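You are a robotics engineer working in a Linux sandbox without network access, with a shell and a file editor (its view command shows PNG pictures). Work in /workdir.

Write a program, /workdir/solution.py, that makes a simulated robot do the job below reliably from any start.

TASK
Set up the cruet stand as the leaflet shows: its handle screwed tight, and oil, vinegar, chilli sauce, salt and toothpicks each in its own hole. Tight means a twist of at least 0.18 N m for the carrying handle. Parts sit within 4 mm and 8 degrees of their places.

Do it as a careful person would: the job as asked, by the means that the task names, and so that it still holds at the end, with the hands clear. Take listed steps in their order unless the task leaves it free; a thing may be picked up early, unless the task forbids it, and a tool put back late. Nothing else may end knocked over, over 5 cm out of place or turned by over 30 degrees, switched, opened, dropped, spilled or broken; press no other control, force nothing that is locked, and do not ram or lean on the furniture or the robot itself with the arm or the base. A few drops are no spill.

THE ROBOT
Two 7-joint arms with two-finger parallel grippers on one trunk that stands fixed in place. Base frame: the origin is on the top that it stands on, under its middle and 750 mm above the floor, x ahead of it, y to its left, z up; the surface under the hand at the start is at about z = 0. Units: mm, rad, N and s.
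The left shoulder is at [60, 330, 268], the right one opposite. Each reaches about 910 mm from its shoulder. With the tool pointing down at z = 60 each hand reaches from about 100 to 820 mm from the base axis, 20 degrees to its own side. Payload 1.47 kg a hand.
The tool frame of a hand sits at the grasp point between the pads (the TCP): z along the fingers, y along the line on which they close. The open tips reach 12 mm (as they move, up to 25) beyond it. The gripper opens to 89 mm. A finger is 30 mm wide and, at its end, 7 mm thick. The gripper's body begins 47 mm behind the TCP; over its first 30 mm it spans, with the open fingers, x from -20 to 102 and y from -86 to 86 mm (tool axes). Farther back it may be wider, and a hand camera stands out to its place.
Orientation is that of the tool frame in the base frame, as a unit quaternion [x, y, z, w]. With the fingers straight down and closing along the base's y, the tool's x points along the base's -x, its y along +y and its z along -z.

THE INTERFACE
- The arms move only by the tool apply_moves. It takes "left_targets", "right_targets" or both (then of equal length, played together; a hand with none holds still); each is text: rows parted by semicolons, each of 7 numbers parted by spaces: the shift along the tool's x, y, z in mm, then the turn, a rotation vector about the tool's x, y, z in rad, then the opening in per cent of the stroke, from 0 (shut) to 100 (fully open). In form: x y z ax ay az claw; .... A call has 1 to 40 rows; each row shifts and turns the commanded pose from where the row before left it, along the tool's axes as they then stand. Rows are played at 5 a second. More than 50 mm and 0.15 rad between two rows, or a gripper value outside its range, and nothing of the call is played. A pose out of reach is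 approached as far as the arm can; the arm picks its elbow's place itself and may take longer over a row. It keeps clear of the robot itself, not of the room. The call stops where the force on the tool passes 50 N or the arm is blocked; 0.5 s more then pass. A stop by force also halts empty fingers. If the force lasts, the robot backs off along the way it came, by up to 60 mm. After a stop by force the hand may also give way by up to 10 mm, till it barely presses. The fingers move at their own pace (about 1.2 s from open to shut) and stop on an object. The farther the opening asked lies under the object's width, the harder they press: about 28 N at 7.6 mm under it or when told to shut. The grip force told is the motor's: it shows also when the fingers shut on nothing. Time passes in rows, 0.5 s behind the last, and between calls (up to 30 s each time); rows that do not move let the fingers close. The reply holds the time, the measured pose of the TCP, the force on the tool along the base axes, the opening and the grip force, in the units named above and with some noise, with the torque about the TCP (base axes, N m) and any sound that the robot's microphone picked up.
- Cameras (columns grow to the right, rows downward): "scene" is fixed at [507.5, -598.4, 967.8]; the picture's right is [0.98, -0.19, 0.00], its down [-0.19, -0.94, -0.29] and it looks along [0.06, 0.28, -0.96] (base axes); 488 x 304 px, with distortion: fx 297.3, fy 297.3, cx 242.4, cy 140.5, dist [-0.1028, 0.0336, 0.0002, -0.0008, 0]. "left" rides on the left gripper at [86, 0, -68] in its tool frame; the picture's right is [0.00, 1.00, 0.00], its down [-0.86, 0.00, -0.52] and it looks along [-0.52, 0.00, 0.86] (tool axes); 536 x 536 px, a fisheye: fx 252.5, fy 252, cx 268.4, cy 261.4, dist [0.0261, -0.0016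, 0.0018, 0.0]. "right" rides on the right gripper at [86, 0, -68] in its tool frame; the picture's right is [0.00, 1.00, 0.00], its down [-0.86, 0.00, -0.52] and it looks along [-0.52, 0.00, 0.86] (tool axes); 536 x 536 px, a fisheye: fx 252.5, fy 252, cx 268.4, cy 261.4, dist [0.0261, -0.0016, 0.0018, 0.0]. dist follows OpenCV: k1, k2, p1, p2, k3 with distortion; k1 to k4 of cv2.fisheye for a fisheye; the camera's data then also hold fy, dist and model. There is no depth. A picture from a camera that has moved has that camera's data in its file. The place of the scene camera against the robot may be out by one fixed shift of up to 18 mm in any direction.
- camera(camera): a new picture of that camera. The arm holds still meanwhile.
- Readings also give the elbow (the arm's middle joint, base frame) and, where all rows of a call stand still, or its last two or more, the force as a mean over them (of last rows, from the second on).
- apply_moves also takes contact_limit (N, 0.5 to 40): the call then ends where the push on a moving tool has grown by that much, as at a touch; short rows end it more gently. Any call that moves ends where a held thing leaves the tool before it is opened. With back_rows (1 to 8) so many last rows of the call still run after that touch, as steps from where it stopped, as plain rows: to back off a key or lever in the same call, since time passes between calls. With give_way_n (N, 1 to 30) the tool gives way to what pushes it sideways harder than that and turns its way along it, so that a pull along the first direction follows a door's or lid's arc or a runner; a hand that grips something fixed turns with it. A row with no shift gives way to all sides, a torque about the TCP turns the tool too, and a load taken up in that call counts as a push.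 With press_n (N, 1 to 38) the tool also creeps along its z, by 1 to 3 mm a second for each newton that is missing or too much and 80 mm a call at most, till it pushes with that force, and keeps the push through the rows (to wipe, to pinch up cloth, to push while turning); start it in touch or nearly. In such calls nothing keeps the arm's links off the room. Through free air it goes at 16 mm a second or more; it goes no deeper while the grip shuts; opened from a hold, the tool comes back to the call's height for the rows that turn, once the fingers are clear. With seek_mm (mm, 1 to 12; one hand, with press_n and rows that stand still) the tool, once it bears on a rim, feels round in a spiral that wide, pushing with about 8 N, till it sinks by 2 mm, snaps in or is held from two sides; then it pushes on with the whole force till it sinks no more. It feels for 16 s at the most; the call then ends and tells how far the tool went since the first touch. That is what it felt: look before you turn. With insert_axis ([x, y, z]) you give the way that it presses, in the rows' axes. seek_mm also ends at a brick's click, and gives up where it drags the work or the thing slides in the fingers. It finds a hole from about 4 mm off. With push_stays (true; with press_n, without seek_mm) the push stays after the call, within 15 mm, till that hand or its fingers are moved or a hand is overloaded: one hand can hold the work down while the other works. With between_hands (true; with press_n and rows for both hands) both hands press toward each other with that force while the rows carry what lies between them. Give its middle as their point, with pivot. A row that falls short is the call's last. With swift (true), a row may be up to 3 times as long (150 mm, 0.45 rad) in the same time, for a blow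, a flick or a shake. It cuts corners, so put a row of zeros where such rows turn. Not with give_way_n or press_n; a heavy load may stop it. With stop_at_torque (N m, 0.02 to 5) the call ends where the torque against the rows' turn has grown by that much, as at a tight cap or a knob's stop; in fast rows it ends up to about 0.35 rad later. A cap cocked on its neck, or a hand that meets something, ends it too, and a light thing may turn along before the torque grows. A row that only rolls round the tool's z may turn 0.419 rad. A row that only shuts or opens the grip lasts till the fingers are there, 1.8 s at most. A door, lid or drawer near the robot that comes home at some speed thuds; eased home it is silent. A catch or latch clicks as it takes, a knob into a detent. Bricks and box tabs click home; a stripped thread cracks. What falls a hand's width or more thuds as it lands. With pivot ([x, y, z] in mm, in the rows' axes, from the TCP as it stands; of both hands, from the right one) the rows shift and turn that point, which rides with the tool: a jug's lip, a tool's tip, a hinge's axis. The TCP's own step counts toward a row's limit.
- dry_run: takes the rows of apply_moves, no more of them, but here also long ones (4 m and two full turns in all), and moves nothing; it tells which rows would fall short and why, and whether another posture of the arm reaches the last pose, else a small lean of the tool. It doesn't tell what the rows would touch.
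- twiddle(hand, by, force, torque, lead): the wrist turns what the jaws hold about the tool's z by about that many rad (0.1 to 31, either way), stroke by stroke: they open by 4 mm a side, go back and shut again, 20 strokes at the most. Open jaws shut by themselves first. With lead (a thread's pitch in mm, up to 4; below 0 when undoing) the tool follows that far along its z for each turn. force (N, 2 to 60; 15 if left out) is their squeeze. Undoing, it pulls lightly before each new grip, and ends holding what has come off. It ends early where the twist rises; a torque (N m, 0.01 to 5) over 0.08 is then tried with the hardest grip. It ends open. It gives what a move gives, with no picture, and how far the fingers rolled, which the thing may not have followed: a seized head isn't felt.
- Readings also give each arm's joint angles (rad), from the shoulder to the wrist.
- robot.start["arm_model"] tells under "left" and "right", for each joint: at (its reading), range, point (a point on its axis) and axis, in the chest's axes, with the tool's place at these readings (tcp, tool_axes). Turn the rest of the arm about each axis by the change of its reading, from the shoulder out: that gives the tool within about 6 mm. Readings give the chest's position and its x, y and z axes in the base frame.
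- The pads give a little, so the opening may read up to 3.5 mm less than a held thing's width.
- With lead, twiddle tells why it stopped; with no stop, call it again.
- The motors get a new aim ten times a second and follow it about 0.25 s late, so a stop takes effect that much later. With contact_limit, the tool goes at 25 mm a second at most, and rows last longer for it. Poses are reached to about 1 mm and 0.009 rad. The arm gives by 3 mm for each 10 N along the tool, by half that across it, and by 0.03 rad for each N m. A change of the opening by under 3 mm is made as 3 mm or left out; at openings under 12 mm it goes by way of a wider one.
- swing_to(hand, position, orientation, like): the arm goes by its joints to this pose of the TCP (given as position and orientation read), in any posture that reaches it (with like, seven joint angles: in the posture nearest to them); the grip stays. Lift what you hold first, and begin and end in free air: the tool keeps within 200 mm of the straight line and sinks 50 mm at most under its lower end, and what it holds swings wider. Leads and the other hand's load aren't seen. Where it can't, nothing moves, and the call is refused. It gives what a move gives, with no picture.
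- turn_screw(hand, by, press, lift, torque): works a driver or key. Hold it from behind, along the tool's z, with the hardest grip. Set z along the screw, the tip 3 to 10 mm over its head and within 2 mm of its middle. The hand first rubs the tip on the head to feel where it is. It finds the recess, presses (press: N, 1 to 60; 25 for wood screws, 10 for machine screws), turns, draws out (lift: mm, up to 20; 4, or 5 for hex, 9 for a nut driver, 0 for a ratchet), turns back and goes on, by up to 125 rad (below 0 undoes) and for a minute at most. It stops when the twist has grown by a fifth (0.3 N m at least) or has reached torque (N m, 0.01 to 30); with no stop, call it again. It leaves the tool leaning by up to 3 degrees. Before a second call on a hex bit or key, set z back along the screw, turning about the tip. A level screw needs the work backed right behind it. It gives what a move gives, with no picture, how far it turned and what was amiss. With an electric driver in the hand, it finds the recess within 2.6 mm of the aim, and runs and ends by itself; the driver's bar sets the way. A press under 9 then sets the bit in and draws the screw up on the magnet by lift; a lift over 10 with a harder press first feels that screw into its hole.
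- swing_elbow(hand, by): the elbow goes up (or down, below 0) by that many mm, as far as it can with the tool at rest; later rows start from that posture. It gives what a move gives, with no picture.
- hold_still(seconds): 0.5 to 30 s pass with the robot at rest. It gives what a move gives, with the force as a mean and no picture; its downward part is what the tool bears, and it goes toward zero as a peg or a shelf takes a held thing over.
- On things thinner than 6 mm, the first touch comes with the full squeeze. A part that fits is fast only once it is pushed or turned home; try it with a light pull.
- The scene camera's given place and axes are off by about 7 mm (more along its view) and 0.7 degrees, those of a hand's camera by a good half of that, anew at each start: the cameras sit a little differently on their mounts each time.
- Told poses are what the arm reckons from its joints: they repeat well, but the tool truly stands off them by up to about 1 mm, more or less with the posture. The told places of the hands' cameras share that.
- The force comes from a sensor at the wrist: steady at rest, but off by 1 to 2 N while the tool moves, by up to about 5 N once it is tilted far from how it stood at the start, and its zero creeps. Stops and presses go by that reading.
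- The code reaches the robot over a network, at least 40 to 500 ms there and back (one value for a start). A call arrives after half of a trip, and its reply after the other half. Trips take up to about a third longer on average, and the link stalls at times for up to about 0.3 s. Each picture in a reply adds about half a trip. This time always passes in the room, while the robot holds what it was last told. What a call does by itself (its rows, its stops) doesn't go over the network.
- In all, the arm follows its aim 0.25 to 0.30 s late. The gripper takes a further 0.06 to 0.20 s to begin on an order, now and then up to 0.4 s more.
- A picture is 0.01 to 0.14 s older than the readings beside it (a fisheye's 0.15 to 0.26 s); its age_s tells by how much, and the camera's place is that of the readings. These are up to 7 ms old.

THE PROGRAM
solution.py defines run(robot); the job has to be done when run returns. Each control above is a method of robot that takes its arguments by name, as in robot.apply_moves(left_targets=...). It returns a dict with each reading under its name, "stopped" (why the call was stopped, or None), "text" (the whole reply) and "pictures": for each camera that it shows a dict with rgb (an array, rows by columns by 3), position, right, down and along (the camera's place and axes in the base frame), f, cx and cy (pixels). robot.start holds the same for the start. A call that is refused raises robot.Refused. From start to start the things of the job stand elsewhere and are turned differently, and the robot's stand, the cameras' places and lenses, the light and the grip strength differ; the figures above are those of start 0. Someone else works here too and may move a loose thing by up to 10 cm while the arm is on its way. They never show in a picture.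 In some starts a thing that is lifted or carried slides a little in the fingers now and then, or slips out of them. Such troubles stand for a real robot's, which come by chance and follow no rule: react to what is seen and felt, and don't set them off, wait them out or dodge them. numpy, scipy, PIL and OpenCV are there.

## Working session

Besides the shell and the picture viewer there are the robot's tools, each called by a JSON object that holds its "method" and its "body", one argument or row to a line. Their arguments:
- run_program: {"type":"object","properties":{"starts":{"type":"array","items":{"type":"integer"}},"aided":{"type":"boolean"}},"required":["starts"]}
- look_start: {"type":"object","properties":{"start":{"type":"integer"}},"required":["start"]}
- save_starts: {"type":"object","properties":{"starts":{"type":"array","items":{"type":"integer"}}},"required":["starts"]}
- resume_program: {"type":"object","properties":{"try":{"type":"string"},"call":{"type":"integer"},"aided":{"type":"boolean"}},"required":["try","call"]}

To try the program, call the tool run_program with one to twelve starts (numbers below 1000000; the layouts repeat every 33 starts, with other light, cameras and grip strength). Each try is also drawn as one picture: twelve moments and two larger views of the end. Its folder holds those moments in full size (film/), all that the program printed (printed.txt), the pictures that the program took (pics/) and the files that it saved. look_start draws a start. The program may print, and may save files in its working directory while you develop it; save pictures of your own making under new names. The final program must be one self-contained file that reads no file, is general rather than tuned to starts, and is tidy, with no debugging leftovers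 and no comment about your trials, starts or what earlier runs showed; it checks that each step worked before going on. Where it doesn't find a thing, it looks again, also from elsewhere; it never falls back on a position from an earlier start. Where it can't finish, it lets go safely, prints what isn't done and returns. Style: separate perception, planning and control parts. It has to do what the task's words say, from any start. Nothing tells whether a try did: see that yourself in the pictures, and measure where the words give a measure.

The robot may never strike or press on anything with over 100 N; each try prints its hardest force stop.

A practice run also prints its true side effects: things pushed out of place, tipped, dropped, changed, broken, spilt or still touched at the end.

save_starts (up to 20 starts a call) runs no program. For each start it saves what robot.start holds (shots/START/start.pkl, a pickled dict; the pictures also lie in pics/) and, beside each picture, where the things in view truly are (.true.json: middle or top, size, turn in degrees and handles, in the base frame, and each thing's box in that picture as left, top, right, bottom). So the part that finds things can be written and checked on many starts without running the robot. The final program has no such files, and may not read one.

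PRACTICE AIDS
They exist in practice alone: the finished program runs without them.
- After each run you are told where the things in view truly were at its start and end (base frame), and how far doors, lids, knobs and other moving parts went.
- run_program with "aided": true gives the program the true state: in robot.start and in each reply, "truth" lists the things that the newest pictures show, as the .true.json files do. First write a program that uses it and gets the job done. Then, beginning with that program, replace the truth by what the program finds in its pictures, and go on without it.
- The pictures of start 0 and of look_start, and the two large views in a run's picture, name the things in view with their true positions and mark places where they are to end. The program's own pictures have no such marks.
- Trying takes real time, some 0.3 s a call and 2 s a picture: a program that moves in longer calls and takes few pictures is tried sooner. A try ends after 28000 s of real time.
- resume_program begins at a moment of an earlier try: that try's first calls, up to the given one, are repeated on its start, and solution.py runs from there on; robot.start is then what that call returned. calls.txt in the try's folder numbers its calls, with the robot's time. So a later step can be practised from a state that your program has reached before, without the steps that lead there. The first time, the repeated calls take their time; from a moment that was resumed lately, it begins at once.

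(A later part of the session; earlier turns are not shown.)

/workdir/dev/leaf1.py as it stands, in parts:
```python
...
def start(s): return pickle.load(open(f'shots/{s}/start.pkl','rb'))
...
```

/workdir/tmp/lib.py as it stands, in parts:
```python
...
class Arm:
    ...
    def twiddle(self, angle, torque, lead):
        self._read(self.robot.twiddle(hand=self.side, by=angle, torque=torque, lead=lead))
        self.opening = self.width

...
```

```bash
cd /workdir && cat src/30_planning.py src/40_control.py
```

```text
# ======================================================================================
# PLANNING: grasps, viewpoints, postures and routes that keep clear of everything
# ======================================================================================

UNSEEN_HEIGHT = 135.0  # no loose thing on the table is taller
TRAVEL_HEIGHT = 180.0  # of the TCP, where it turns from going across to going down

# Where along its axis a thing is pinched: when it stands, and when it lies.
PINCH_HEIGHTS = {PLATE: (22, None), HANDLE: (94, 93), OIL: (112, 58), VINEGAR: (112, 58), CHILLI: (88, 44),
                 SALT: (60, 46), TOOTHPICKS: (64, 50)}

Load = namedtuple("Load", "name grip")  # grip: the thing's pose in the tool frame
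Option = namedtuple("Option", "cost index way joints")  # joints: the posture at the way's first pose
Transfer = namedtuple("Transfer", "cost pick opening")


def pinch_width(name, lies):
    profile = SHAPES[name].turned[0][1]
    return 2 * np.interp(PINCH_HEIGHTS[name][int(lies)], profile[:, 0], profile[:, 1])


def grasp(name, lies, pitch):
    """Pose of the tool in a thing's frame; with no pitch it comes from the thing's top."""
    tip = fingertip(pinch_width(name, lies))
    pinch = (10.5 * np.cos(pitch) * np.sign(pitch), 0, tip - SHAPES[name].radius / 2) if lies else (0, 0, tip - 12)
    return pose(PINCH_HEIGHTS[name][int(lies)] * Z) @ POINTING_DOWN @ spin(pitch, Y) @ pose(np.negative(pinch))


def downward(targets, least_drop):
    """Ways straight down to each target, as a few poses from the top to the target."""
    drop = np.maximum(least_drop, TRAVEL_HEIGHT - targets[:, 2, 3])
    return raised(targets[:, None], np.multiply.outer(drop, [1, 0.7, 0.45, 0.25, 0.1, 0]))


def viewpoints(target, distances, slants, bearings):
    """Tool poses from which the hand camera looks at a point, slanted from straight down."""
    distance, slant, bearing = grid(distances, slants, bearings).T
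    camera = pose(target) @ spin(bearing) @ POINTING_DOWN @ spin(-slant, Y) @ pose(np.multiply.outer(distance, -Z))
    return camera @ spin(-0.12, Y) @ inverse(CAMERA_MOUNT)


def risk(gap, scale=8.0):
    return np.where(gap < 0, np.inf, 12 * np.exp(-np.maximum(gap, 0) / scale))


class Room:
    """What is known to stand around the robot."""

    def __init__(self, things):
        self.things = things
        self.floor = UNSEEN_HEIGHT

    def distance(self, points, ignore=()):
        result = length(points[..., :2]) - 45  # the trunk
        if TABLE not in ignore:
            result = np.minimum(result, points[..., 2] - self.floor)
        for name, frame in self.things.items():
            if name not in ignore:
                margin = 12 if name == LEAFLET else 0
                result = np.minimum(result, SHAPES[name].distance(transform(inverse(frame), points), 100.0) - margin)
        return result

    def free_spots(self, name):
        """Places to stand a thing on, roomiest first. They lie between things, and so on the table."""
        own = middle_of(name, self.things[name])
        others = np.array([middle_of(other, frame) for other, frame in self.things.items() if other != LEAFLET])
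        spots = (own + np.multiply.outer([0.0, 0.3, 0.5, 0.7], others - own)).reshape(-1, 3) * (1, 1, 0)
        room = self.distance(spots[:, None] + np.outer([10, 60, 110], Z), (name, TABLE)).min(axis=1)
        chosen = []
        for index in np.argsort(0.05 * length(spots - own) - np.minimum(room, 75)):
            if room[index] > SHAPES[name].radius + 8 and all(length(spots[index] - spot) > 50 for spot in chosen):
                chosen.append(spots[index])
        return pose(chosen[:3])


class Planner:
    """Plans for one arm, while the other one rests."""

    def __init__(self, model, room):
        self.model, self.room = model, room
        self.other_arm = None
        self.outer_limit = np.inf
        self.random = np.random.default_rng(0)

    def avoid(self, balls):
        self.other_arm = cKDTree(balls[:, :3])

    def _gap(self, centres, radii, ignore=()):
        distance = np.minimum(self.room.distance(centres, ignore), centres[..., 0] + 200)
        distance = np.minimum(distance, self.outer_limit - self.model.outward * centres[..., 1])
        distance = np.minimum(distance, self.other_arm.query(centres, distance_upper_bound=160)[0] - 55)
        return (distance - radii).min(axis=-1)

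    def hand_gap(self, tools, opening, ignore=()):
        balls = hand_balls(opening)
        return self._gap(transform(tools, balls[:, :3]), balls[:, 3], ignore)

    def load_gap(self, tools, load, ignore=()):
        balls = SHAPES[load.name].balls
        return self._gap(transform(tools @ load.grip, balls[:, :3]), balls[:, 3], (load.name, *ignore))

    def arm_gap(self, joints, load=None):
        """Least distance of the arm's links from the room and from each other."""
        link, radii = self.model.ball_link, self.model.ball_radii
        centres = self.model.centres(joints)
        gap = self._gap(centres[..., link > 0, :], radii[link > 0], (load.name,) if load else ()) - 5
        hand = hand_balls(FULL_OPENING / 2)
        hand = hand[(hand[:, 3] > 20) | (hand[:, 3] < 5)]
        if load:
            carried = SHAPES[load.name].balls[::2]
            hand = np.vstack([hand, np.c_[transform(load.grip, carried[:, :3]), carried[:, 3]]])
        pairs = [(transform(self.model.tool(joints), hand[:, :3]), hand[:, 3], link < 5),
                 (centres[..., link > 4, :], radii[link > 4], link < 3)]
        for near, near_radii, far in pairs:
            apart = length(near[..., None, :] - centres[..., None, far, :]) - near_radii[:, None] - radii[far]
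            gap = np.minimum(gap, apart.min(axis=(-1, -2)) + 5)
        return gap

    def options(self, ways, costs, joints, load=None, keep=16):
        """The ways that the arm can follow, each with its postures, cheapest first."""
        chosen = np.argsort(costs)[:keep]
        chosen = chosen[np.isfinite(costs[chosen])]
        if not len(chosen):
            return []
        guesses = self.model.guesses(ways[chosen, 0])
        guesses = np.concatenate([guesses, np.broadcast_to(joints, (len(chosen), 1, 7))], axis=1)
        index = np.repeat(chosen, guesses.shape[1])
        posture, reached = self.model.solve(ways[index, 0], guesses.reshape(-1, 7))
        usable = reached & (self.model.slack(wrapped(posture)) > 0)
        first, index = wrapped(posture)[usable], index[usable]
        if not len(index):
            return []
        posture, reached, gap, slack = first, True, np.inf, np.inf
        for stage in range(ways.shape[1]):
            posture, arrived = self.model.solve(ways[index, stage], posture, 12)
            reached &= arrived
            gap = np.minimum(gap, self.arm_gap(posture, load))
            slack = np.minimum(slack, self.model.slack(posture))
        cost = costs[index] + risk(gap, 12) + risk(slack - 0.06, 0.12) + 0.5 * self.travel(joints, first)
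        cost = np.where(reached, cost + self.model.awkwardness(posture), np.inf)
        return [Option(cost[i], index[i], ways[index[i]], first[i]) for i in np.argsort(cost) if np.isfinite(cost[i])]

    @staticmethod
    def travel(start, end):
        return length((end - start) * (1, 1, 0.8, 0.8, 0.4, 0.4, 0.25))

    def stations(self, tools, joints, opening, load=None, costs=0.0):
        """Options for standing in free air at one of these poses."""
        gap = self.hand_gap(tools, opening, (load.name,) if load else ())
        if load:
            gap = np.minimum(gap, self.load_gap(tools, load))
            costs = costs + 20 * np.maximum(lean_of(tools @ load.grip) - 0.4, 0)
        return self.options(tools[:, None], costs + risk(gap - 15, 15), joints, load, keep=40)

    def picks(self, name, targets, opening, joints):
        ways = downward(targets, 70)
        beside = self.hand_gap(ways, opening, (name, TABLE)).min(axis=1)
        touch = np.minimum(self.hand_gap(ways, opening).min(axis=1), self.hand_gap(targets, 30, self.room.things))
        load = Load(name, inverse(targets[0]) @ self.room.things[name])
        return self.options(ways, risk(beside - 2) + np.where(touch > 0.3, 0, np.inf), joints, load)

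    def placings(self, load, seats, opening, joints):
        ways = downward(seats @ inverse(load.grip), 95)
        beside = self.hand_gap(ways, opening, (load.name, TABLE)).min(axis=1)
        touch = self.hand_gap(ways, opening, (load.name,)).min(axis=1)
        return self.options(ways, risk(beside - 2) + np.where(touch > 0.3, 0, np.inf), joints, load)

    def transfers(self, name, seats, joints, pitches):
        """Ways to pick a thing up so that it can be put on one of the seats, cheapest first."""
        frame = self.room.things[name]
        lies = is_lying(frame)
        width = pinch_width(name, lies)
        found = []
        for pitch in pitches:
            if found and min(transfer.cost for transfer in found) < 4 + 6 * abs(abs(pitch) - abs(pitches[0])):
                break
            tool = grasp(name, lies, pitch)
            targets = frame @ SPINS[::12 if lies else 1] @ tool
            for opening, cramped in ((width + 30, 0), (width + 16, 3)):
                picks = self.picks(name, targets, opening, joints)
                onward = {}
                for pick in picks[:30]:
                    key = None if SHAPES[name].round else pick.index
                    if key not in onward:
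                        load = Load(name, inverse(targets[pick.index]) @ frame)
                        placings = self.placings(load, seats, width + 12, pick.joints)
                        onward[key] = placings[0].cost if placings else np.inf
                    cost = pick.cost + onward[key] + cramped + 6 * abs(abs(pitch) - abs(pitches[0]))
                    found += [Transfer(cost, pick, opening)] * int(np.isfinite(cost))
                if picks and picks[0].cost < 4:
                    break
        return sorted(found, key=lambda transfer: transfer.cost)

    def route(self, start, goal, opening, load=None):
        """Postures to swing through from start to goal, or None."""
        ignore = (load.name,) if load else ()
        ends = self.model.tool(np.array([start, goal]))

        def gaps(joints):
            tools = self.model.tool(joints)
            gap = np.minimum(self.arm_gap(joints, load), self.hand_gap(tools, opening, ignore))
            if load:
                tipped = lean_of(tools @ load.grip) > lean_of(ends @ load.grip).max() + 0.3
                gap = np.where(tipped, -100, np.minimum(gap, self.load_gap(tools, load)))
            return gap

        def clear(joints, margin):
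            needed = np.minimum(*[gap - 3 + 40 * self.travel(joints, end) for gap, end in zip(at_ends, (start, goal))])
            return gaps(joints) >= np.minimum(margin, needed)

        def passable(a, b, margin):
            return clear(np.linspace(a, b, int(self.travel(a, b) / 0.035) + 3), margin).all()

        at_ends = gaps(np.array([start, goal]))
        if passable(start, goal, 25):
            return [goal]
        for margin, scatter in ((25, 0.5), (18, 1.0), (8, 1.0), (3, 1.3)):
            between = self._postures_between(start, goal, scatter)
            nodes = np.vstack([start, goal, between[clear(between, margin + 3)]])
            edges = self.travel(nodes[:, None], nodes) ** 1.3 + 0.25
            checked = set()
            for _ in range(150):
                before = dijkstra(edges, indices=0, return_predecessors=True)[1]
                if before[1] < 0:
                    break
                path = [1]
                while path[0] != 0:
                    path.insert(0, before[path[0]])
                for a, b in set(zip(path, path[1:])) - checked:
                    if not passable(nodes[a], nodes[b], margin):
                        edges[a, b] = edges[b, a] = 0
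                        break
                    checked.add((a, b))
                else:
                    return list(nodes[path[1:]])
        return None

    def _postures_between(self, start, goal, scatter, count=120):
        share = np.clip(self.random.uniform(-0.25, 1.25, (count, 1)), 0, 1)
        first, last = self.model.tool(np.array([start, goal]))
        joints = start + share * (goal - start)
        tools = self.model.tool(joints)
        upright = (1 - share) * first[:3, 2] + share * last[:3, 2]
        tools = pose(turn=np.cross(tools[:, :3, 2], upright) * (lean_of(first @ inverse(last)) < 0.3)) @ tools
        tools[:, :3, 3] = place_of(self.model.tool(joints)) + scatter * self.random.normal(size=(count, 3)) * (60, 60, 0)
        tools[:, 2, 3] = first[2, 3] + share[:, 0] * (last[2, 3] - first[2, 3]) + self.random.uniform(0, 220 * scatter, count)
        nudge = scatter * self.random.normal(size=(count, 1)) * (0.7, 0, -0.7, 0, 0, 0, 0)
        joints, reached = self.model.solve(tools, joints + nudge)
        return joints[reached & (self.model.slack(joints) > 0.05)]


# ======================================================================================
# CONTROL: one arm, its gripper and its camera
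# ======================================================================================

class Setback(Exception):
    """A step didn't work; a fresh look and another go may mend it."""


class BadGrip(Setback):
    """The load has to be put down and taken anew."""


class Arm:
    def __init__(self, robot, side):
        self.robot, self.side = robot, side
        self.model = ArmModel(robot.start, side)
        self.opening = FULL_OPENING
        self._read(robot.start)

    def _read(self, reply):
        def reading(name):
            return np.array(reply[f"{self.side}_{name}"], float)

        self.tool = pose(reading("position"), Rotation.from_quat(reading("orientation")).as_rotvec())
        self.joints, self.width = reading("joint angles"), float(reading("width"))
        self.force, self.torque = reading("ft_force"), reading("torque")
        self.stopped, self.text = reply.get("stopped"), reply.get("text", "")

    def balls(self):
        hand = hand_balls(self.width)
        return np.vstack([np.c_[self.model.centres(self.joints), self.model.ball_radii],
                          np.c_[transform(self.tool, hand[:, :3]), hand[:, 3]]])

    def _targets(self, steps):
        claw = np.clip(100 * self.opening / FULL_OPENING, 0, 100)
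        rows = [" ".join(f"{value:.5f}" for value in (*place_of(step), *turn_of(step), claw)) for step in steps]
        return {f"{self.side}_targets": ";".join(rows)}

    def _straight(self, target, stride, turn):
        """Equal steps along a straight line from the tool's pose to the target."""
        change = inverse(self.tool) @ target
        count = np.clip(np.ceil(max(length(place_of(change)) / stride, length(turn_of(change)) / turn)), 1, 40)
        share = np.linspace(0, 1, int(count) + 1)[:, None]
        path = pose(share * place_of(change), share * turn_of(change))
        return inverse(path[:-1]) @ path[1:]

    def can_glide(self, target):
        return "fall short" not in self.robot.dry_run(**self._targets(self._straight(target, 25, 0.1)))["text"]

    def glide(self, target, stride=20.0, turn=0.1, **options):
        """Moves the tool in a straight line; tells whether it went on without a stop."""
        self._read(self.robot.apply_moves(**self._targets(self._straight(target, stride, turn)), **options))
        return not self.stopped

    def feel_down(self, target):
        """Lowers the tool toward the target until something stops it; a brief rub doesn't."""
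        for _ in range(6):
            height = self.tool[2, 3]
            self.glide(target, stride=2.5, contact_limit=4)
            if self.tool[2, 3] < target[2, 3] + 5.5 or self.tool[2, 3] > height - 1.5:
                return

    def stay(self, rows, **options):
        self._read(self.robot.apply_moves(**self._targets([np.eye(4)] * rows), **options))

    def swing(self, joints):
        """Goes straight in joint space, in short swings; tells whether it got there."""
        pieces = int(np.ceil(np.max(np.abs(joints - self.joints) / (0.9, 0.6, 0.9, 0.7, 1.2, 1.0, 2.5))))
        for posture in np.linspace(self.joints, joints, pieces + 1)[1:]:
            tool = self.model.tool(posture)
            try:
                self._read(self.robot.swing_to(hand=self.side, position=place_of(tool).tolist(), like=posture.tolist(),
                                               orientation=Rotation.from_matrix(tool[:3, :3]).as_quat().tolist()))
            except self.robot.Refused:
                return False
            if self.stopped or np.max(np.abs(self.joints - posture)) > 0.25:
                return False
        return True

    def set_opening(self, opening):
        if opening != self.opening:
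            self.opening = opening
            self.stay(1)

    def twiddle(self, angle, torque, lead):
        self._read(self.robot.twiddle(hand=self.side, by=angle, torque=torque, lead=lead))
        self.opening = self.width

    def settle(self):
        self._read(self.robot.hold_still(seconds=0.5))

    def picture(self):
        self.settle()
        return self.robot.camera(camera=self.side)["pictures"][self.side]
```

```bash
cd /workdir && cat src/45_worker.py src/50_job.py; cat dev/build.sh dev/trace.py
```

```text
UPRIGHT_PITCHES = np.radians([0, -12, 12, -24, 24, -36, 36, -48, 48])
LYING_PITCHES = np.radians([45, -45, 32, -32, 58, -58, 70, -70, 20, -20, 82, -82])
# Viewpoints as (along the leaflet, ahead of it, turn of the hand): the usual round, and a wider one.
SURVEYS = ([(260, 230, 0.3), (0, 300, 1.2), (-240, 220, 2.0), (-150, 280, 3.6), (220, 280, 3.0)],
           [(380, 120, 1.5), (300, 400, 0.5), (0, 420, 0.0), (-320, 340, 0.6), (-340, 60, 1.3), (0, 120, 2.5)])


class Worker:
    """Looks, picks and places with the arm on whose side the things are."""

    def __init__(self, robot):
        self.robot = robot
        self.arms = {side: Arm(robot, side) for side in ("left", "right")}
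        self.tracker = Tracker()
        self.things = self.tracker.things
        self.room = Room(self.things)
        self.arm = self.planner = self.load = self.origin = None

    # ---- getting about

    def use(self, side):
        self.arm = self.arms[side]
        self.planner = Planner(self.arm.model, self.room)
        self.planner.avoid(next(arm for arm in self.arms.values() if arm is not self.arm).balls())

    def travel(self, options):
        """Goes to the head of the first way that can be reached and followed; returns its option."""
        failed = []
        for option in options:
            if len(failed) < 8 and all(length((option.joints - other)[:3]) > 0.5 for other in failed):
                route = self.planner.route(self.arm.joints, option.joints, self.arm.width, self.load)
                arrived = route is not None and all(self.arm.swing(posture) for posture in route)
                self.check_load()
                if arrived and (len(option.way) == 1 or self.arm.can_glide(option.way[-1])):
                    return option
                failed.append(option.joints)
        raise Setback("no clear way was found")

    def glide(self, target, **options):
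        arrived = self.arm.glide(target, **options)
        self.check_load()
        if not arrived or length(place_of(self.arm.tool) - place_of(target)) > 4:
            self.room.floor = UNSEEN_HEIGHT
            raise Setback("the hand was stopped on its way")

    def rise(self):
        height = max(TRAVEL_HEIGHT - self.arm.tool[2, 3], 0)
        if self.load:
            height = max(height, UNSEEN_HEIGHT + 20 - (self.arm.tool @ self.load.grip)[2, 3])
        if height > 5:
            self.arm.glide(raised(self.arm.tool, height), contact_limit=10)

    # ---- looking

    def view_of(self, picture, mount_error=np.eye(4)):
        return View(picture, np.vstack([arm.balls() for arm in self.arms.values()]), mount_error)

    def view(self):
        picture = self.arm.picture()
        self.check_load()
        return self.view_of(picture, self.tracker.mount_error)

    def view_from(self, target, distance, slant, turn):
        """A picture of a point, from as near the wanted viewpoint as the arm can get."""
        bearing = heading(target - self.arm.model.shoulder) + self.arm.model.outward * turn
        offsets = ([0, 60, 130], [0, -0.25, 0.25], np.radians([0, -30, 30, -60, 60, -100, 100, -140, 140, 180]))
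        tools = viewpoints(target, *[wanted + np.array(offset) for wanted, offset in zip((distance, slant, bearing), offsets)])
        costs = np.abs(grid(*offsets)) @ (0.04, 5, 4)
        self.travel(self.planner.stations(tools, self.arm.joints, self.arm.width, self.load, costs))
        return self.view()

    def prepare(self):
        """Finds the leaflet, which faces the work, and moves the other arm out of the way."""
        views = [self.view_of(picture) for picture in self.robot.start["pictures"].values()]
        self.things[LEAFLET] = leaflet = find_leaflet(views)
        side, idle = ("left", "right") if leaflet[1, 2] > 0 else ("right", "left")
        self.use(idle)
        self.planner.outer_limit = 600
        spots = pose(grid([330, 400], self.arm.model.outward * np.array([260, 330]), [430]))
        parks = (spots[:, None] @ SPINS[::3] @ POINTING_DOWN).reshape(-1, 4, 4)
        self.travel(self.planner.stations(parks, self.arm.joints, self.arm.width))
        self.use(side)

    def survey(self):
        """Finds all things anew; returns the names of those that aren't seen anywhere."""
        self.room.floor = UNSEEN_HEIGHT
        views, missing = [], None
        for viewpoints_of_round in SURVEYS:
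            for along, ahead, turn in viewpoints_of_round:
                target = self.tracker.before_leaflet([self.arm.model.outward * along], [ahead])[0]
                views.append(self.view_from(target, 430, 0.3, turn))
            missing = self.tracker.find_all(views, self.load and self.load.name)
            if not missing:
                break
        self.room.floor = 0.0
        if self.tracker.stand == BASE and BASE not in missing and not self.load:
            views += [self.view_from(place_of(self.things[BASE]) + 20 * Z, 230, 0.45, turn) for turn in (3.6, 1.8, 0)]
            self.expect(views[-1:], BASE)
            frames = {name: frame for name, frame in self.things.items() if name != LEAFLET}
            self.things.update({name: seen.frame for name, seen in self.tracker.calibrate(views, frames).items()})
        return missing

    def expect(self, views, name):
        """Measures a thing where it was seen last."""
        before = self.things[name]
        seen = self.tracker.confirm(views, name, resting(name, before, 4))
        corners = SHAPES[name].balls[:, :3]
        if not seen or length(transform(self.things[name], corners) - transform(before, corners)).max() > 10:
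            self.room.floor = UNSEEN_HEIGHT
            raise Setback(f"the {name} is no longer where it was")

    def look(self, name=None):
        """Measures the load in the fingers and the named thing, and sees that the others are still there."""
        view = self.view()
        if self.load:
            held = self.load.name
            if not self.tracker.confirm([view], held, pinched(self.arm.tool @ self.load.grip, self.arm.tool)):
                raise BadGrip(f"the {held} has shifted too far in the fingers")
            self.load = Load(held, inverse(self.arm.tool) @ self.things[held])
        if name:
            self.expect([view], name)
        for other in self.tracker.loose():
            if other in self.things and other not in (name, self.load and self.load.name) \
                    and self.tracker.is_gone(view, other):
                self.room.floor = UNSEEN_HEIGHT
                raise Setback(f"the {other} is no longer where it was")

    # ---- handling

    def check_load(self):
        if self.load:
            name = self.load.name
            self.things[name] = self.arm.tool @ self.load.grip
            if self.arm.width < 6:
                self.load, self.room.floor = None, UNSEEN_HEIGHT
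                del self.things[name]
                raise Setback(f"the {name} is not in the fingers")

    def grasp(self, option, opening, name):
        """From the head of a way, goes down on a thing by sight and shuts the fingers on it."""
        self.arm.set_opening(opening)
        grip = inverse(option.way[-1]) @ self.things[name]
        self.look(name)
        self.glide(raised(self.things[name] @ inverse(grip), 45), contact_limit=8)
        self.look(name)
        self.glide(self.things[name] @ inverse(grip), contact_limit=6)
        self.origin = self.things[name]
        self.arm.set_opening(0)
        self.load = Load(name, inverse(self.arm.tool) @ self.things[name])
        self.check_load()

    def pick_up(self, name, seats, pitches):
        transfers = self.planner.transfers(name, seats, self.arm.joints, pitches)
        option = self.travel([transfer.pick for transfer in transfers])
        self.grasp(option, next(transfer.opening for transfer in transfers if transfer.pick is option), name)
        self.glide(raised(self.arm.tool, option.way[0, 2, 3] - option.way[-1, 2, 3]), stride=12)
        self.look()

    def carry(self, seats):
        """Takes the load to above one of the seats; returns that seat."""
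        placings = self.planner.placings(self.load, seats, self.arm.width + 12, self.arm.joints)
        if not placings:
            raise BadGrip(f"the {self.load.name} can't be put down as it is held")
        return seats[self.travel(placings).index]

    def lower(self, seat):
        """Lowers the load until it is borne; returns how far above the seat it then is."""
        self.arm.feel_down(raised(seat, -4) @ inverse(self.load.grip))
        self.check_load()
        return self.height_over(seat)

    def height_over(self, seat):
        return (self.arm.tool @ self.load.grip)[2, 3] - seat[2, 3]

    def let_go(self):
        self.load = None
        self.arm.set_opening(min(self.arm.width + 12, FULL_OPENING))
        self.arm.glide(raised(self.arm.tool, max(70, TRAVEL_HEIGHT - self.arm.tool[2, 3])), contact_limit=8)

    def set_down(self, seats):
        """Puts the load on the table."""
        name, seat = self.load.name, self.carry(seats)
        for _ in range(2):
            self.look()
            self.glide(raised(seat, 15) @ inverse(self.load.grip), contact_limit=6)
        self.lower(seat)
        self.let_go()
        self.things[name] = seat

    def stand_up(self, name):
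        """Takes a lying thing with the hand aslant and stands it on a free spot."""
        if not self.load:
            self.spots = (self.room.free_spots(name)[:, None] @ SPINS).reshape(-1, 4, 4)
            self.pick_up(name, self.spots, LYING_PITCHES)
        self.set_down(self.spots)

    def insert(self, seats, rim):
        """Lowers the load into the stand. Seats are in the stand's frame; rim is the height of the way in."""
        stand = self.tracker.stand
        seat = inverse(self.things[stand]) @ self.carry(self.things[stand] @ seats)
        for _ in range(2):
            self.look(stand if stand == PLATE else None)
            self.glide(raised(self.things[stand] @ seat, rim + 8) @ inverse(self.load.grip), contact_limit=6)
        seat = self.things[stand] @ seat
        return seat, self.lower(seat)


# ======================================================================================
# THE JOB
# ======================================================================================

def fit_plate(worker):
    seats = pose(WALL_TOP * Z) @ SPINS[::12]
    if not worker.load:
        worker.pick_up(PLATE, worker.things[BASE] @ seats, [0.0])
    seat, height = worker.insert(seats, STUD_TOP - WALL_TOP)
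    print("plate", height)
    if abs(height) > 3:
        raise Setback("the plate didn't go down on the base")
    worker.let_go()
    worker.things[PLATE] = seat


def screw_handle(worker):
    seats = pose(BOSS_TOP * Z) @ SPINS
    if not worker.load:
        worker.pick_up(HANDLE, worker.things[PLATE] @ seats, [0.0])
    seat, height = worker.insert(seats, STUD_TOP - WALL_TOP - BOSS_TOP)
    print("handle", height)
    arm = worker.arm
    for i in range(6):
        arm.twiddle(6.28, 0.06, 1.5)
        print(arm.text)
        worker.load = None
        worker.view()
        print({n: (TRUTH[n]['centre'], TRUTH[n]['yaw']) for n in (BASE, PLATE, HANDLE)})
    raise KeyError


def place_condiment(worker, name):
    seats = pose((*HOLES[name][:2], FLOOR_TOP - WALL_TOP)) @ SPINS
    if not worker.load:
        worker.pick_up(name, worker.things[PLATE] @ seats, UPRIGHT_PITCHES)
    seat, height = worker.insert(seats, WALL_TOP + PLATE_THICKNESS - FLOOR_TOP)
    print(name, height)
    if abs(height) > 3:
        raise Setback(f"the {name} didn't go down into its hole")
    worker.let_go()
    worker.things[name] = seat


def install(worker, name):
    if name != PLATE and is_lying(worker.origin if worker.load else worker.things[name]):
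        worker.stand_up(name)
    if name == PLATE:
        fit_plate(worker)
    elif name == HANDLE:
        screw_handle(worker)
    else:
        place_condiment(worker, name)
    worker.tracker.assembled.append(name)


def run(robot):
    worker = Worker(robot)
    worker.prepare()
    for attempt in range(8):
        try:
            worker.rise()
            if worker.room.floor > 0:
                print("missing", worker.survey())
            for name in (PLATE, HANDLE) + CONDIMENTS:
                if name not in worker.tracker.assembled:
                    install(worker, name)
            return
        except Setback as setback:
            print("Setback:", setback)
#!/bin/bash
# build.sh [dev files...]  -> solution.py ; always also tmp/lib.py (pure)
cd /workdir; cat src/*.py > tmp/lib.py; cat tmp/lib.py "$@" > solution.py


# ---------------- dev: logging ----------------
import time, pickle, functools
np.set_printoptions(precision=1, suppress=True, linewidth=200)
NAMES = {'cruet base':BASE,'cruet plate':PLATE,'carrying handle':HANDLE,'olive oil cruet':OIL,'vinegar cruet':VINEGAR,'chilli sauce cruet':CHILLI,'salt shaker':SALT,'toothpick holder':TOOTHPICKS,'leaflet':LEAFLET}
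TRUTH = {}; LOG = {'n':0}
def true_frame(t):
    n=NAMES[t['name']];c=np.array(t['centre']);a=np.radians(t['yaw'])
    if n==LEAFLET: return pose(c*(1,1,0),a*Z)@pose((0,-96.5,2),(np.pi/2-.5)*X)
    if t['tilt']>60: return lying(n,c[0],c[1],a)
    return pose((c[0],c[1],t['foot_top_z'][0]),a*Z)
def brief(f): return f"{place_of(f)} yaw {np.degrees(heading(f[:3,2] if is_lying(f) else f[:3,0])):.1f} lean {np.degrees(lean_of(f)):.1f}"
class Spy:
    def __init__(s,r):
        s.r=r;s.Refused=r.Refused;s.start=r.start;s.note(r.start)
    def note(s,rep):
        for t in rep.get('truth') or []: TRUTH[NAMES[t['name']]]=t
    def __getattr__(s,k):
        def call(**a):
            try: rep=getattr(s.r,k)(**a)
            except s.Refused as e: print('   REFUSED',k,e);raise
            LOG['n']+=1;s.note(rep);h=a.get('hand') or ('left' if 'left_targets' in a else 'right')
            if k=='dry_run':
                if 'fall short' in rep['text']: print('   dry:',rep['text'][:200])
            elif k not in('camera','hold_still'):
                o={x:y for x,y in a.items() if x not in('hand','position','orientation','like') and 'targets' not in x}
                dq=f" dq {np.abs(np.array(rep[h+'_joint angles'])-a['like']).max():.2f} q {np.round(a['like'],1)}" if k=='swing_to' else ''
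                print(f"  #{LOG['n']} {rep['clock']:.0f}s {k[:5]} {o or ''} p {rep[h+'_position']} w {rep[h+'_width']} F {rep[h+'_ft_force']} Tz {rep[h+'_torque'][2]}{dq}",'STOP '+rep['stopped'].replace('the force on the tool changed by as much as was asked','touch')[:70] if rep['stopped'] else '',[l for l in rep['text'].split('\n') if 'sound' in l or 'leant' in l] or '')
            return rep
        return call
_View=View;VIEWS=[]
class View(_View):
    def __init__(s,picture,balls,mount=np.eye(4)):
        super().__init__(picture,balls,mount);s.n=len(VIEWS);VIEWS.append(0)
        p=dict(picture);p['rgb']=cv2.imencode('.png',np.asarray(p['rgb']))[1]
        pickle.dump(dict(pic=p,balls=balls,mount=mount,truth=dict(TRUTH),call=LOG['n']),open(f'view{s.n:03d}.pkl','wb'))
FITS=[]
_fit=fit
def fit(views,guesses,things,*a,**k):
    t=time.process_time();r=_fit(views,guesses,things,*a,**k)
    FITS.append(dict(views=[v.n for v in views],guesses={n:tuple(g) for n,g in guesses.items()},things=dict(things),a=a,k=k,res={n:tuple(s) for n,s in r[0].items()},mount=r[1]));pickle.dump(FITS,open('fits.pkl','wb'))
    for n,s in r[0].items():
        if a and a[0]==(3,2,2) and s.support>.5 or s.points<1: continue
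        d=middle_of(n,s.frame)-middle_of(n,guesses[n].frame)
        e=middle_of(n,s.frame)-TRUTH[n]['centre'] if n in TRUTH else ''
        print(f" fit{len(FITS)-1} {n}: {brief(s.frame)} moved {d} sup {s.support:.2f}/{s.points:.0f} err {e}",f"truetilt {TRUTH[n]['tilt']}" if n in TRUTH else '')
    if len(a)>1: print(' mount',place_of(r[1]),np.degrees(turn_of(r[1])),f'{time.process_time()-t:.1f}s')
    return r
def timed(cls,name,show=lambda r:''):
    f=getattr(cls,name)
    @functools.wraps(f)
    def g(*a,**k):
        t=time.process_time();r=f(*a,**k);print(f" {name} {time.process_time()-t:.1f}s",show(r));return r
    setattr(cls,name,g)
timed(Planner,'transfers',lambda r:[(round(float(t.cost),1),round(np.degrees(np.pi-lean_of(t.pick.way[0]))),round(t.opening)) for t in r[:2]])
timed(Planner,'route',lambda r:None if r is None else len(r))
_cm=colour_match
def colour_match(*a):
    r=_cm(*a);print(f"     colour {r:.2f}") if r<.35 else 0;return r
_run=run
def run(robot):
    import sys, traceback
    out=sys.stdout;sys.stdout=open('log.txt','w',buffering=1)
    try: _run(Spy(robot))
    except BaseException: traceback.print_exc(file=sys.stdout);print(traceback.format_exc()[-300:],file=out);raise SystemExit
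    finally:
        sys.stdout=out;print(''.join(l for l in open('log.txt') if l[0]!=' ')[-500:])
```

```bash
cd /workdir && tail -60 runs/015_start38/log.txt | cut -c1-330; ls runs/015_start38 | head -30; tail -25 runs/015_start38/calls.txt | cut -c1-200; cat dev/e6.py | head -50
```

```text
left_mean force: [0.61, 0.26, -0.53]
left_torque: [-0.04, 0.08, 0.0]
left_width: 88.7
left_grip_force: 0.1
left_joint angles: [0.222, -0.38, -0.01, 1.833, -0.007, 1.688, -2.147]
left_elbow: [2.1, 344.1, 560.0]
right_position: [483.4, -250.2, 170.2]
right_orientation: [0.994, 0.111, -0.002, 0.015]
right_ft_force: [-0.1, 0.2, -0.5]
right_mean force: [-0.05, 0.2, -0.31]
right_torque: [-0.02, -0.01, -0.01]
right_width: 41.5
right_grip_force: 0.1
right_joint angles: [0.218, -0.054, -0.019, 2.276, -0.038, 0.925, 0.0]
right_elbow: [96.1, -322.8, 563.1]
chest position: [-0.1, -0.0, 267.9]
chest axes: [[1.0, 0.0, 0.0], [0.0, 1.0, 0.0], [0.0, 0.0, 1.0]]
fingers rolled: 0.0
strokes: 2
stopped: the twist at the wrist rose to the torque asked for
{'base': ([483.0, -251.0, 37.0], -62.0), 'plate': ([483.0, -252.0, 52.0], -62.0), 'handle': ([482.0, -251.0, 117.0], -74.0)}
  #118 321s twidd {'by': 6.28, 'torque': 0.06, 'lead': 1.5} p [483.4, -250.2, 170.2] w 41.5 F [0.0, 0.0, -0.4] Tz -0.01 STOP the twist at the wrist rose to the torque asked for 
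clock: 320.8
left_position: [400.0, 259.4, 429.8]
left_orientation: [-0.382, 0.924, 0.002, 0.001]
left_ft_force: [0.7, 0.2, -0.6]
left_mean force: [0.66, 0.15, -0.53]
left_torque: [-0.02, 0.1, 0.0]
left_width: 88.7
left_grip_force: 0.1
left_joint angles: [0.222, -0.38, -0.01, 1.833, -0.007, 1.688, -2.147]
left_elbow: [2.1, 344.1, 560.0]
right_position: [483.4, -250.2, 170.2]
right_orientation: [0.993, 0.113, -0.002, 0.015]
right_ft_force: [0.0, 0.0, -0.4]
right_mean force: [0.02, 0.12, -0.37]
right_torque: [0.0, 0.0, -0.01]
right_width: 41.5
right_grip_force: 0.0
right_joint angles: [0.216, -0.054, -0.017, 2.276, -0.04, 0.925, -0.003]
right_elbow: [96.1, -322.8, 563.1]
chest position: [-0.1, -0.0, 267.9]
chest axes: [[1.0, 0.0, 0.0], [0.0, 1.0, 0.0], [0.0, 0.0, 1.0]]
fingers rolled: 0.0
strokes: 2
stopped: the twist at the wrist rose to the torque asked for
{'base': ([483.0, -251.0, 37.0], -62.0), 'plate': ([483.0, -252.0, 52.0], -62.0), 'handle': ([483.0, -251.0, 117.0], -75.0)}
Traceback (most recent call last):
  File "solution.py", line 1504, in run
    try: _run(Spy(robot))
         ~~~~^^^^^^^^^^^^
  File "solution.py", line 1436, in run
    install(worker, name)
    ~~~~~~~^^^^^^^^^^^^^^
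  File "solution.py", line 1420, in install
    screw_handle(worker)
    ~~~~~~~~~~~~^^^^^^^^
  File "solution.py", line 1399, in screw_handle
    raise KeyError
KeyError
calls.txt
film
film.png
fits.pkl
log.txt
pics
printed.txt
solution.py
view000.pkl
view001.pkl
view002.pkl
view003.pkl
view004.pkl
view005.pkl
view006.pkl
view007.pkl
view008.pkl
view009.pkl
view010.pkl
view011.pkl
view012.pkl
view013.pkl
view014.pkl
view015.pkl
view016.pkl
view017.pkl
view018.pkl
view019.pkl
view020.pkl
view021.pkl
96 158.0 s camera
97 162.0 s apply_moves
98 163.1 s hold_still
99 163.3 s camera
100 164.5 s apply_moves
101 166.7 s apply_moves
102 167.9 s apply_moves
103 188.6 s twiddle
104 189.8 s hold_still
105 189.9 s camera
106 220.7 s twiddle
107 221.8 s hold_still
108 222.0 s camera
109 253.1 s twiddle
110 254.2 s hold_still
111 254.3 s camera
112 293.6 s twiddle
113 294.8 s hold_still
114 294.9 s camera
115 307.2 s twiddle
116 308.4 s hold_still
117 308.5 s camera
118 320.8 s twiddle
119 322.0 s hold_still
120 322.1 s camera
def swing(a,p,R,like=None):
    k={} if like is None else dict(like=[float(v) for v in like])
    try: rep=a.r.swing_to(hand=a.h,position=[float(v) for v in p],orientation=Rot.from_matrix(R).as_quat().tolist(),**k);a.upd(rep)
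    except a.r.Refused as e: print('refused',e);return
    print('swing',a.h,like,a.p,rep[a.h+'_joint angles'],rep['clock'])
def run(robot):
    A={h:Arm(robot,h) for h in ('left','right')}
    M=robot.start['arm_model']
    pickle.dump(robot.start,open('start.pkl','wb'))
    def toq(h,q):
        P,Ax,p,R=fk(M[h],q); swing(A[h],p,R,q)
    for h,s in (('left',1),('right',-1)):
        a=A[h]; a.go([a.p[0],a.p[1],430]); 
    for h,s in (('left',1),('right',-1)):
        A[h].go([420,330*s,430])
    k=0
    for h,o,s in (('right','left',-1),('left','right',1)):
        l=A[o]
        def shot():
            nonlocal k
            r=l.play([[0]*6+[100]]*2); r=dict(r); r['pictures']=l.look()['pictures']; r['h']=h
            pickle.dump(r,open(f'v{k:02d}.pkl','wb'));k+=1
        toq(h,[0,-.4,0,1.7,0,1.2,0])
        p,R=l.view([230,330*s,480],480,90*s,-59); swing(l,p,R); shot()
        toq(h,[0,-.4,1.57*-1,1.7,0,1.2,0]); shot()
        toq(h,[-1.57,-.4,0,1.7,0,1.2,0]); shot()
        toq(h,[-1.57,-.4,1.57,1.7,1.57,1.2,0]); shot()
        toq(h,[0,-.4,0,1.7,0,1.2,0])
        p,R=l.view([440,330*s,420],300,90*s,-59); swing(l,p,R)
        a=A[h]
        swing(a,[440,330*s,340],down(90*s),[0,-.4,0,1.7,0,1.2,-.8]); shot()
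        a.grip(28); shot(); swing(a,[440,330*s,340],down(180*s),[0,-.4,0,1.7,0,1.2,.8]); shot(); a.grip(100)
        swing(l,[420,-330*s,430],down(0),[0,-.4,0,1.7,0,1.2,-2.3])
```

View /workdir/start0/pics/000_scene.png

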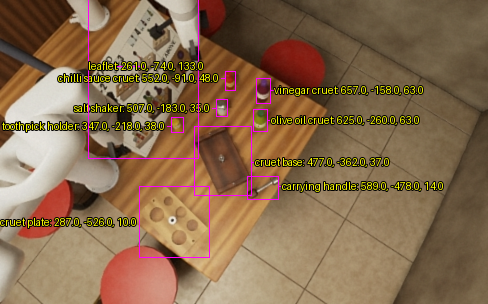

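```bash
cd /workdir && cat > dev/e7.py <<'EOF'

def run(robot):
    np.set_printoptions(precision=3, suppress=True, linewidth=200)
    robot.start.setdefault("x",0)
    def show(tag, rep):
        print(tag, rep['clock'], rep['right_position'], 'w', rep['right_width'], rep['right_grip_force'], 'F', rep['right_ft_force'], 'T', rep['right_torque'], 'q7', rep['right_joint angles'][6], rep['stopped'], rep.get('fingers rolled'), [l for l in rep['text'].split('\n') if 'sound' in l])
    def truth():
        rep = robot.camera(camera='scene')
        print('    ', {t['name']:(t['centre'],t['yaw']) for t in rep['truth'] if t['name'] in ('cruet base','cruet plate','carrying handle')})
    print([k for k in robot.start])
    truth()
    show('shut', robot.apply_moves(right_targets="0 0 0 0 0 0 0"))
    for i in range(12):
        rep = robot.apply_moves(right_targets=";".join(["0 0 0 0 0 0.02 0"]*3), press_n=15, stop_at_torque=0.3)
        show('turn', rep); truth()
        if abs(rep['right_torque'][2])>0.3: break
    show('still', robot.hold_still(seconds=1))
    show('open', robot.apply_moves(right_targets="0 0 0 0 0 0 50"))
    truth()
EOF
cat tmp/lib.py dev/e7.py > solution.py
```

```text
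(no output)
```

{"method": "resume_program", "body": {
  "try": "015_start38",
  "call": 112,
  "aided": true
}}

```text
start 38: the program ran to its end; ended at 317 s after 29 calls; force stops 0; side effects: none; picture: runs/016_start38/film.png
truly, at the start (base frame, mm): cruet base middle [484.0, -249.0, 37.0], turned -61.0 degrees; cruet plate middle [267.0, -414.0, 10.0], turned -129.0 degrees; olive oil cruet middle [755.0, -282.0, 63.0], turned -174.0 degrees; vinegar cruet middle [672.0, -232.0, 63.0], turned 174.0 degrees; chilli sauce cruet middle [633.0, -356.0, 48.0], turned 122.0 degrees; salt shaker middle [436.0, -429.0, 35.0], turned -118.0 degrees; toothpick holder middle [637.0, -153.0, 38.0], turned 157.0 degrees; carrying handle middle [586.0, -421.0, 14.0], turned -31.0 degrees; leaflet middle [256.0, -76.0, 133.0], turned 61.0 degrees
truly, at the end (base frame, mm): cruet base middle [483.0, -251.0, 37.0], turned -62.0 degrees; cruet plate middle [483.0, -251.0, 52.0], turned -62.0 degrees; olive oil cruet middle [755.0, -282.0, 63.0], turned -174.0 degrees; vinegar cruet middle [672.0, -232.0, 63.0], turned 174.0 degrees; chilli sauce cruet middle [633.0, -356.0, 48.0], turned 122.0 degrees; salt shaker middle [436.0, -429.0, 35.0], turned -118.0 degrees; toothpick holder middle [637.0, -153.0, 38.0], turned 157.0 degrees; carrying handle middle [483.0, -251.0, 117.0], turned -84.0 degrees; leaflet middle [256.0, -76.0, 133.0], turned 61.0 degrees
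e': ([483.0, -251.0, 117.0], -79.0)}
turn 302.6 [484.8, -250.6, 167.1] w 27.5 23.8 F [-3.8, -0.2, 13.3] T [0.0, 0.13, 0.15] q7 0.279 None None []
     {'cruet base': ([483.0, -251.0, 37.0], -62.0), 'cruet plate': ([483.0, -251.0, 52.0], -62.0), 'carrying handle': ([483.0, -251.0, 117.0], -81.0)}
turn 304.2 [485.4, -250.7, 166.4] w 27.5 23.9 F [-3.2, -1.6, 13.1] T [-0.03, 0.06, 0.15] q7 0.342 None None []
     {'cruet base': ([483.0, -251.0, 37.0], -62.0), 'cruet plate': ([483.0, -251.0, 52.0], -62.0), 'carrying handle': ([483.0, -251.0, 117.0], -82.0)}
turn 305.7 [485.5, -251.0, 165.2] w 27.5 23.8 F [-3.8, -2.1, 14.3] T [-0.02, 0.09, 0.09] q7 0.408 None None []
     {'cruet base': ([483.0, -251.0, 37.0], -62.0), 'cruet plate': ([483.0, -251.0, 52.0], -62.0), 'carrying handle': ([483.0, -251.0, 117.0], -83.0)}
turn 307.2 [486.0, -251.5, 164.0] w 27.5 24.2 F [-1.2, -1.4, 12.3] T [0.08, -0.04, 0.07] q7 0.463 None None []
     {'cruet base': ([483.0, -251.0, 37.0], -62.0), 'cruet plate': ([483.0, -251.0, 52.0], -62.0), 'carrying handle': ([483.0, -251.0, 117.0], -83.0)}
turn 308.7 [486.0, -251.6, 163.3] w 27.5 24.5 F [-1.0, -3.3, 13.9] T [0.03, 0.06, 0.13] q7 0.522 None None []
     {'cruet base': ([483.0, -251.0, 37.0], -62.0), 'cruet plate': ([483.0, -251.0, 52.0], -62.0), 'carrying handle': ([483.0, -251.0, 117.0], -83.0)}
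turn 310.2 [485.9, -251.7, 162.5] w 27.5 23.8 F [-1.5, -3.5, 13.3] T [0.0, 0.03, 0.17] q7 0.585 None None []
     {'cruet base': ([483.0, -251.0, 37.0], -62.0), 'cruet plate': ([483.0, -251.0, 52.0], -62.0), 'carrying handle': ([483.0, -251.0, 117.0], -83.0)}
turn 311.7 [485.9, -252.0, 162.0] w 27.5 24.2 F [-1.2, -3.8, 13.7] T [0.04, 0.08, 0.21] q7 0.644 None None []
     {'cruet base': ([483.0, -251.0, 37.0], -62.0), 'cruet plate': ([483.0, -251.0, 52.0], -62.0), 'carrying handle': ([483.0, -251.0, 117.0], -84.0)}
turn 313.2 [486.0, -252.2, 161.0] w 27.5 24.3 F [-1.6, -3.8, 13.1] T [-0.01, 0.01, 0.15] q7 0.71 None None []
     {'cruet base': ([483.0, -251.0, 37.0], -62.0), 'cruet plate': ([483.0, -251.0, 52.0], -62.0), 'carrying handle': ([483.0, -251.0, 117.0], -84.0)}
still 315.1 [486.0, -252.2, 161.0] w 27.5 24.5 F [-1.6, -3.5, 13.1] T [-0.05, 0.01, 0.08] q7 0.712 None None []
open 316.8 [485.9, -252.2, 161.0] w 44.5 0.1 F [-0.2, 0.1, -0.3] T [-0.01, -0.03, -0.01] q7 0.712 None None []
     {'cruet base': ([483.0, -251.0, 37.0], -62.0), 'cruet plate': ([483.0, -251.0, 52.0], -62.0), 'carrying handle': ([483.0, -251.0, 117.0], -84.0)}
```

```bash
cd /workdir && cat runs/016_start38/printed.txt | cut -c1-260 | head -16; sed -n '/#103/,/#112/p' runs/015_start38/log.txt | grep -E "^  #|rolled|strokes|'base'" | cut -c1-250
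```

```text
['stopped', 'text', 'clock', 'left_position', 'left_orientation', 'left_ft_force', 'left_mean force', 'left_torque', 'left_width', 'left_grip_force', 'left_joint angles', 'left_elbow', 'right_position', 'right_orientation', 'right_ft_force', 'right_mean force'
     {'cruet base': ([482.0, -251.0, 37.0], -62.0), 'cruet plate': ([483.0, -251.0, 52.0], -62.0), 'carrying handle': ([482.0, -251.0, 117.0], -73.0)}
shut 295.4 [483.0, -250.2, 170.2] w 27.9 24.2 F [-0.2, 0.1, -0.3] T [-0.03, -0.03, 0.0] q7 -0.007 None None []
turn 296.6 [483.6, -250.2, 169.4] w 27.5 23.6 F [-6.6, -1.3, 15.1] T [-0.03, 0.17, 0.05] q7 0.044 None None []
     {'cruet base': ([483.0, -251.0, 37.0], -62.0), 'cruet plate': ([483.0, -251.0, 52.0], -62.0), 'carrying handle': ([483.0, -251.0, 117.0], -73.0)}
turn 298.1 [483.9, -250.3, 169.0] w 27.5 24.2 F [-6.1, -1.1, 14.2] T [-0.02, 0.11, 0.07] q7 0.101 None None []
     {'cruet base': ([483.0, -251.0, 37.0], -62.0), 'cruet plate': ([483.0, -251.0, 52.0], -62.0), 'carrying handle': ([483.0, -251.0, 117.0], -75.0)}
turn 299.6 [484.6, -250.4, 167.7] w 27.5 24.3 F [-5.3, -1.1, 13.3] T [0.11, 0.13, 0.07] q7 0.157 None None []
     {'cruet base': ([483.0, -251.0, 37.0], -62.0), 'cruet plate': ([483.0, -251.0, 52.0], -62.0), 'carrying handle': ([483.0, -251.0, 117.0], -76.0)}
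turn 301.1 [484.6, -250.5, 167.4] w 27.5 23.3 F [-4.9, -0.4, 15.0] T [0.02, 0.12, 0.11] q7 0.213 None None []
     {'cruet base': ([483.0, -251.0, 37.0], -62.0), 'cruet plate': ([483.0, -251.0, 52.0], -62.0), 'carrying handle': ([483.0, -251.0, 117.0], -79.0)}
turn 302.6 [484.8, -250.6, 167.1] w 27.5 23.8 F [-3.8, -0.2, 13.3] T [0.0, 0.13, 0.15] q7 0.279 None None []
     {'cruet base': ([483.0, -251.0, 37.0], -62.0), 'cruet plate': ([483.0, -251.0, 52.0], -62.0), 'carrying handle': ([483.0, -251.0, 117.0], -81.0)}
turn 304.2 [485.4, -250.7, 166.4] w 27.5 23.9 F [-3.2, -1.6, 13.1] T [-0.03, 0.06, 0.15] q7 0.342 None None []
     {'cruet base': ([483.0, -251.0, 37.0], -62.0), 'cruet plate': ([483.0, -251.0, 52.0], -62.0), 'carrying handle': ([483.0, -251.0, 117.0], -82.0)}
turn 305.7 [485.5, -251.0, 165.2] w 27.5 23.8 F [-3.8, -2.1, 14.3] T [-0.02, 0.09, 0.09] q7 0.408 None None []
  #103 189s twidd {'by': 6.28, 'torque': 0.06, 'lead': 1.5} p [483.2, -248.8, 173.2] w 41.5 F [-0.3, 0.1, -0.1] Tz -0.01  
fingers rolled: 6.283
strokes: 3
{'base': ([483.0, -249.0, 37.0], -61.0), 'plate': ([483.0, -250.0, 52.0], -61.0), 'handle': ([483.0, -249.0, 121.0], -72.0)}
  #106 221s twidd {'by': 6.28, 'torque': 0.06, 'lead': 1.5} p [483.1, -249.4, 171.7] w 41.5 F [-0.3, 0.0, -0.3] Tz -0.02  
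fingers rolled: 6.283
strokes: 4
{'base': ([483.0, -250.0, 37.0], -61.0), 'plate': ([483.0, -250.0, 52.0], -62.0), 'handle': ([483.0, -250.0, 120.0], -72.0)}
  #109 253s twidd {'by': 6.28, 'torque': 0.06, 'lead': 1.5} p [483.3, -249.7, 170.7] w 41.5 F [-0.2, 0.1, -0.5] Tz -0.01  
fingers rolled: 6.283
strokes: 4
{'base': ([483.0, -250.0, 37.0], -62.0), 'plate': ([483.0, -250.0, 52.0], -62.0), 'handle': ([483.0, -250.0, 118.0], -71.0)}
  #112 294s twidd {'by': 6.28, 'torque': 0.06, 'lead': 1.5} p [483.3, -250.2, 170.3] w 41.5 F [-0.1, 0.1, -0.4] Tz -0.01 STOP the twist at the wrist rose to the torque asked for 
```

```bash
cd /workdir && cat > dev/e7.py <<'EOF'

def run(robot):
    import sys
    out=sys.stdout; sys.stdout=open('log.txt','w')
    def show(tag, rep):
        print(tag, rep['clock'], rep['right_position'], 'w', rep['right_width'], rep['right_grip_force'], 'F', rep['right_ft_force'], 'T', rep['right_torque'], 'q7', rep['right_joint angles'][6], rep['stopped'], rep.get('fingers rolled'), [l for l in rep['text'].split('\n') if 'sound' in l])
    def truth():
        rep = robot.camera(camera='scene')
        print('    ', [(t['centre'],t['yaw']) for t in rep['truth'] if t['name'] in ('cruet base','carrying handle')])
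    truth()
    show('shut', robot.apply_moves(right_targets="0 0 0 0 0 0 0"))
    for i in range(10):
        rep = robot.apply_moves(right_targets=";".join(["0 0 0 0 0 0.015 0"]*3))
        show('turn', rep); print('   Tz', [robot.hold_still(seconds=.5)['right_torque'][2] for _ in range(4)]); truth()
    show('open', robot.apply_moves(right_targets="0 0 0 0 0 0 50"))
    truth()
    rep=robot.twiddle(hand='right', by=1.0, torque=0.25, force=60, lead=1.5); show('tw', rep); print(rep['text'][-200:]); truth()
    sys.stdout.close(); sys.stdout=out
EOF
cat tmp/lib.py dev/e7.py > solution.py
```

```text
(no output)
```

{"method": "resume_program", "body": {
  "try": "015_start38",
  "call": 112,
  "aided": true
}}

```text
start 38: the program ran to its end; ended at 367 s after 66 calls; force stops 0; side effects: none; picture: runs/017_start38/film.png
truly, at the start (base frame, mm): cruet base middle [484.0, -249.0, 37.0], turned -61.0 degrees; cruet plate middle [267.0, -414.0, 10.0], turned -129.0 degrees; olive oil cruet middle [755.0, -282.0, 63.0], turned -174.0 degrees; vinegar cruet middle [672.0, -232.0, 63.0], turned 174.0 degrees; chilli sauce cruet middle [633.0, -356.0, 48.0], turned 122.0 degrees; salt shaker middle [436.0, -429.0, 35.0], turned -118.0 degrees; toothpick holder middle [637.0, -153.0, 38.0], turned 157.0 degrees; carrying handle middle [586.0, -421.0, 14.0], turned -31.0 degrees; leaflet middle [256.0, -76.0, 133.0], turned 61.0 degrees
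truly, at the end (base frame, mm): cruet base middle [482.0, -249.0, 37.0], turned -110.0 degrees; cruet plate middle [482.0, -250.0, 52.0], turned -111.0 degrees; olive oil cruet middle [755.0, -282.0, 63.0], turned -174.0 degrees; vinegar cruet middle [672.0, -232.0, 63.0], turned 174.0 degrees; chilli sauce cruet middle [633.0, -356.0, 48.0], turned 122.0 degrees; salt shaker middle [436.0, -429.0, 35.0], turned -118.0 degrees; toothpick holder middle [637.0, -153.0, 38.0], turned 157.0 degrees; carrying handle middle [482.0, -249.0, 117.0], turned -136.0 degrees; leaflet middle [256.0, -76.0, 133.0], turned 61.0 degrees
```

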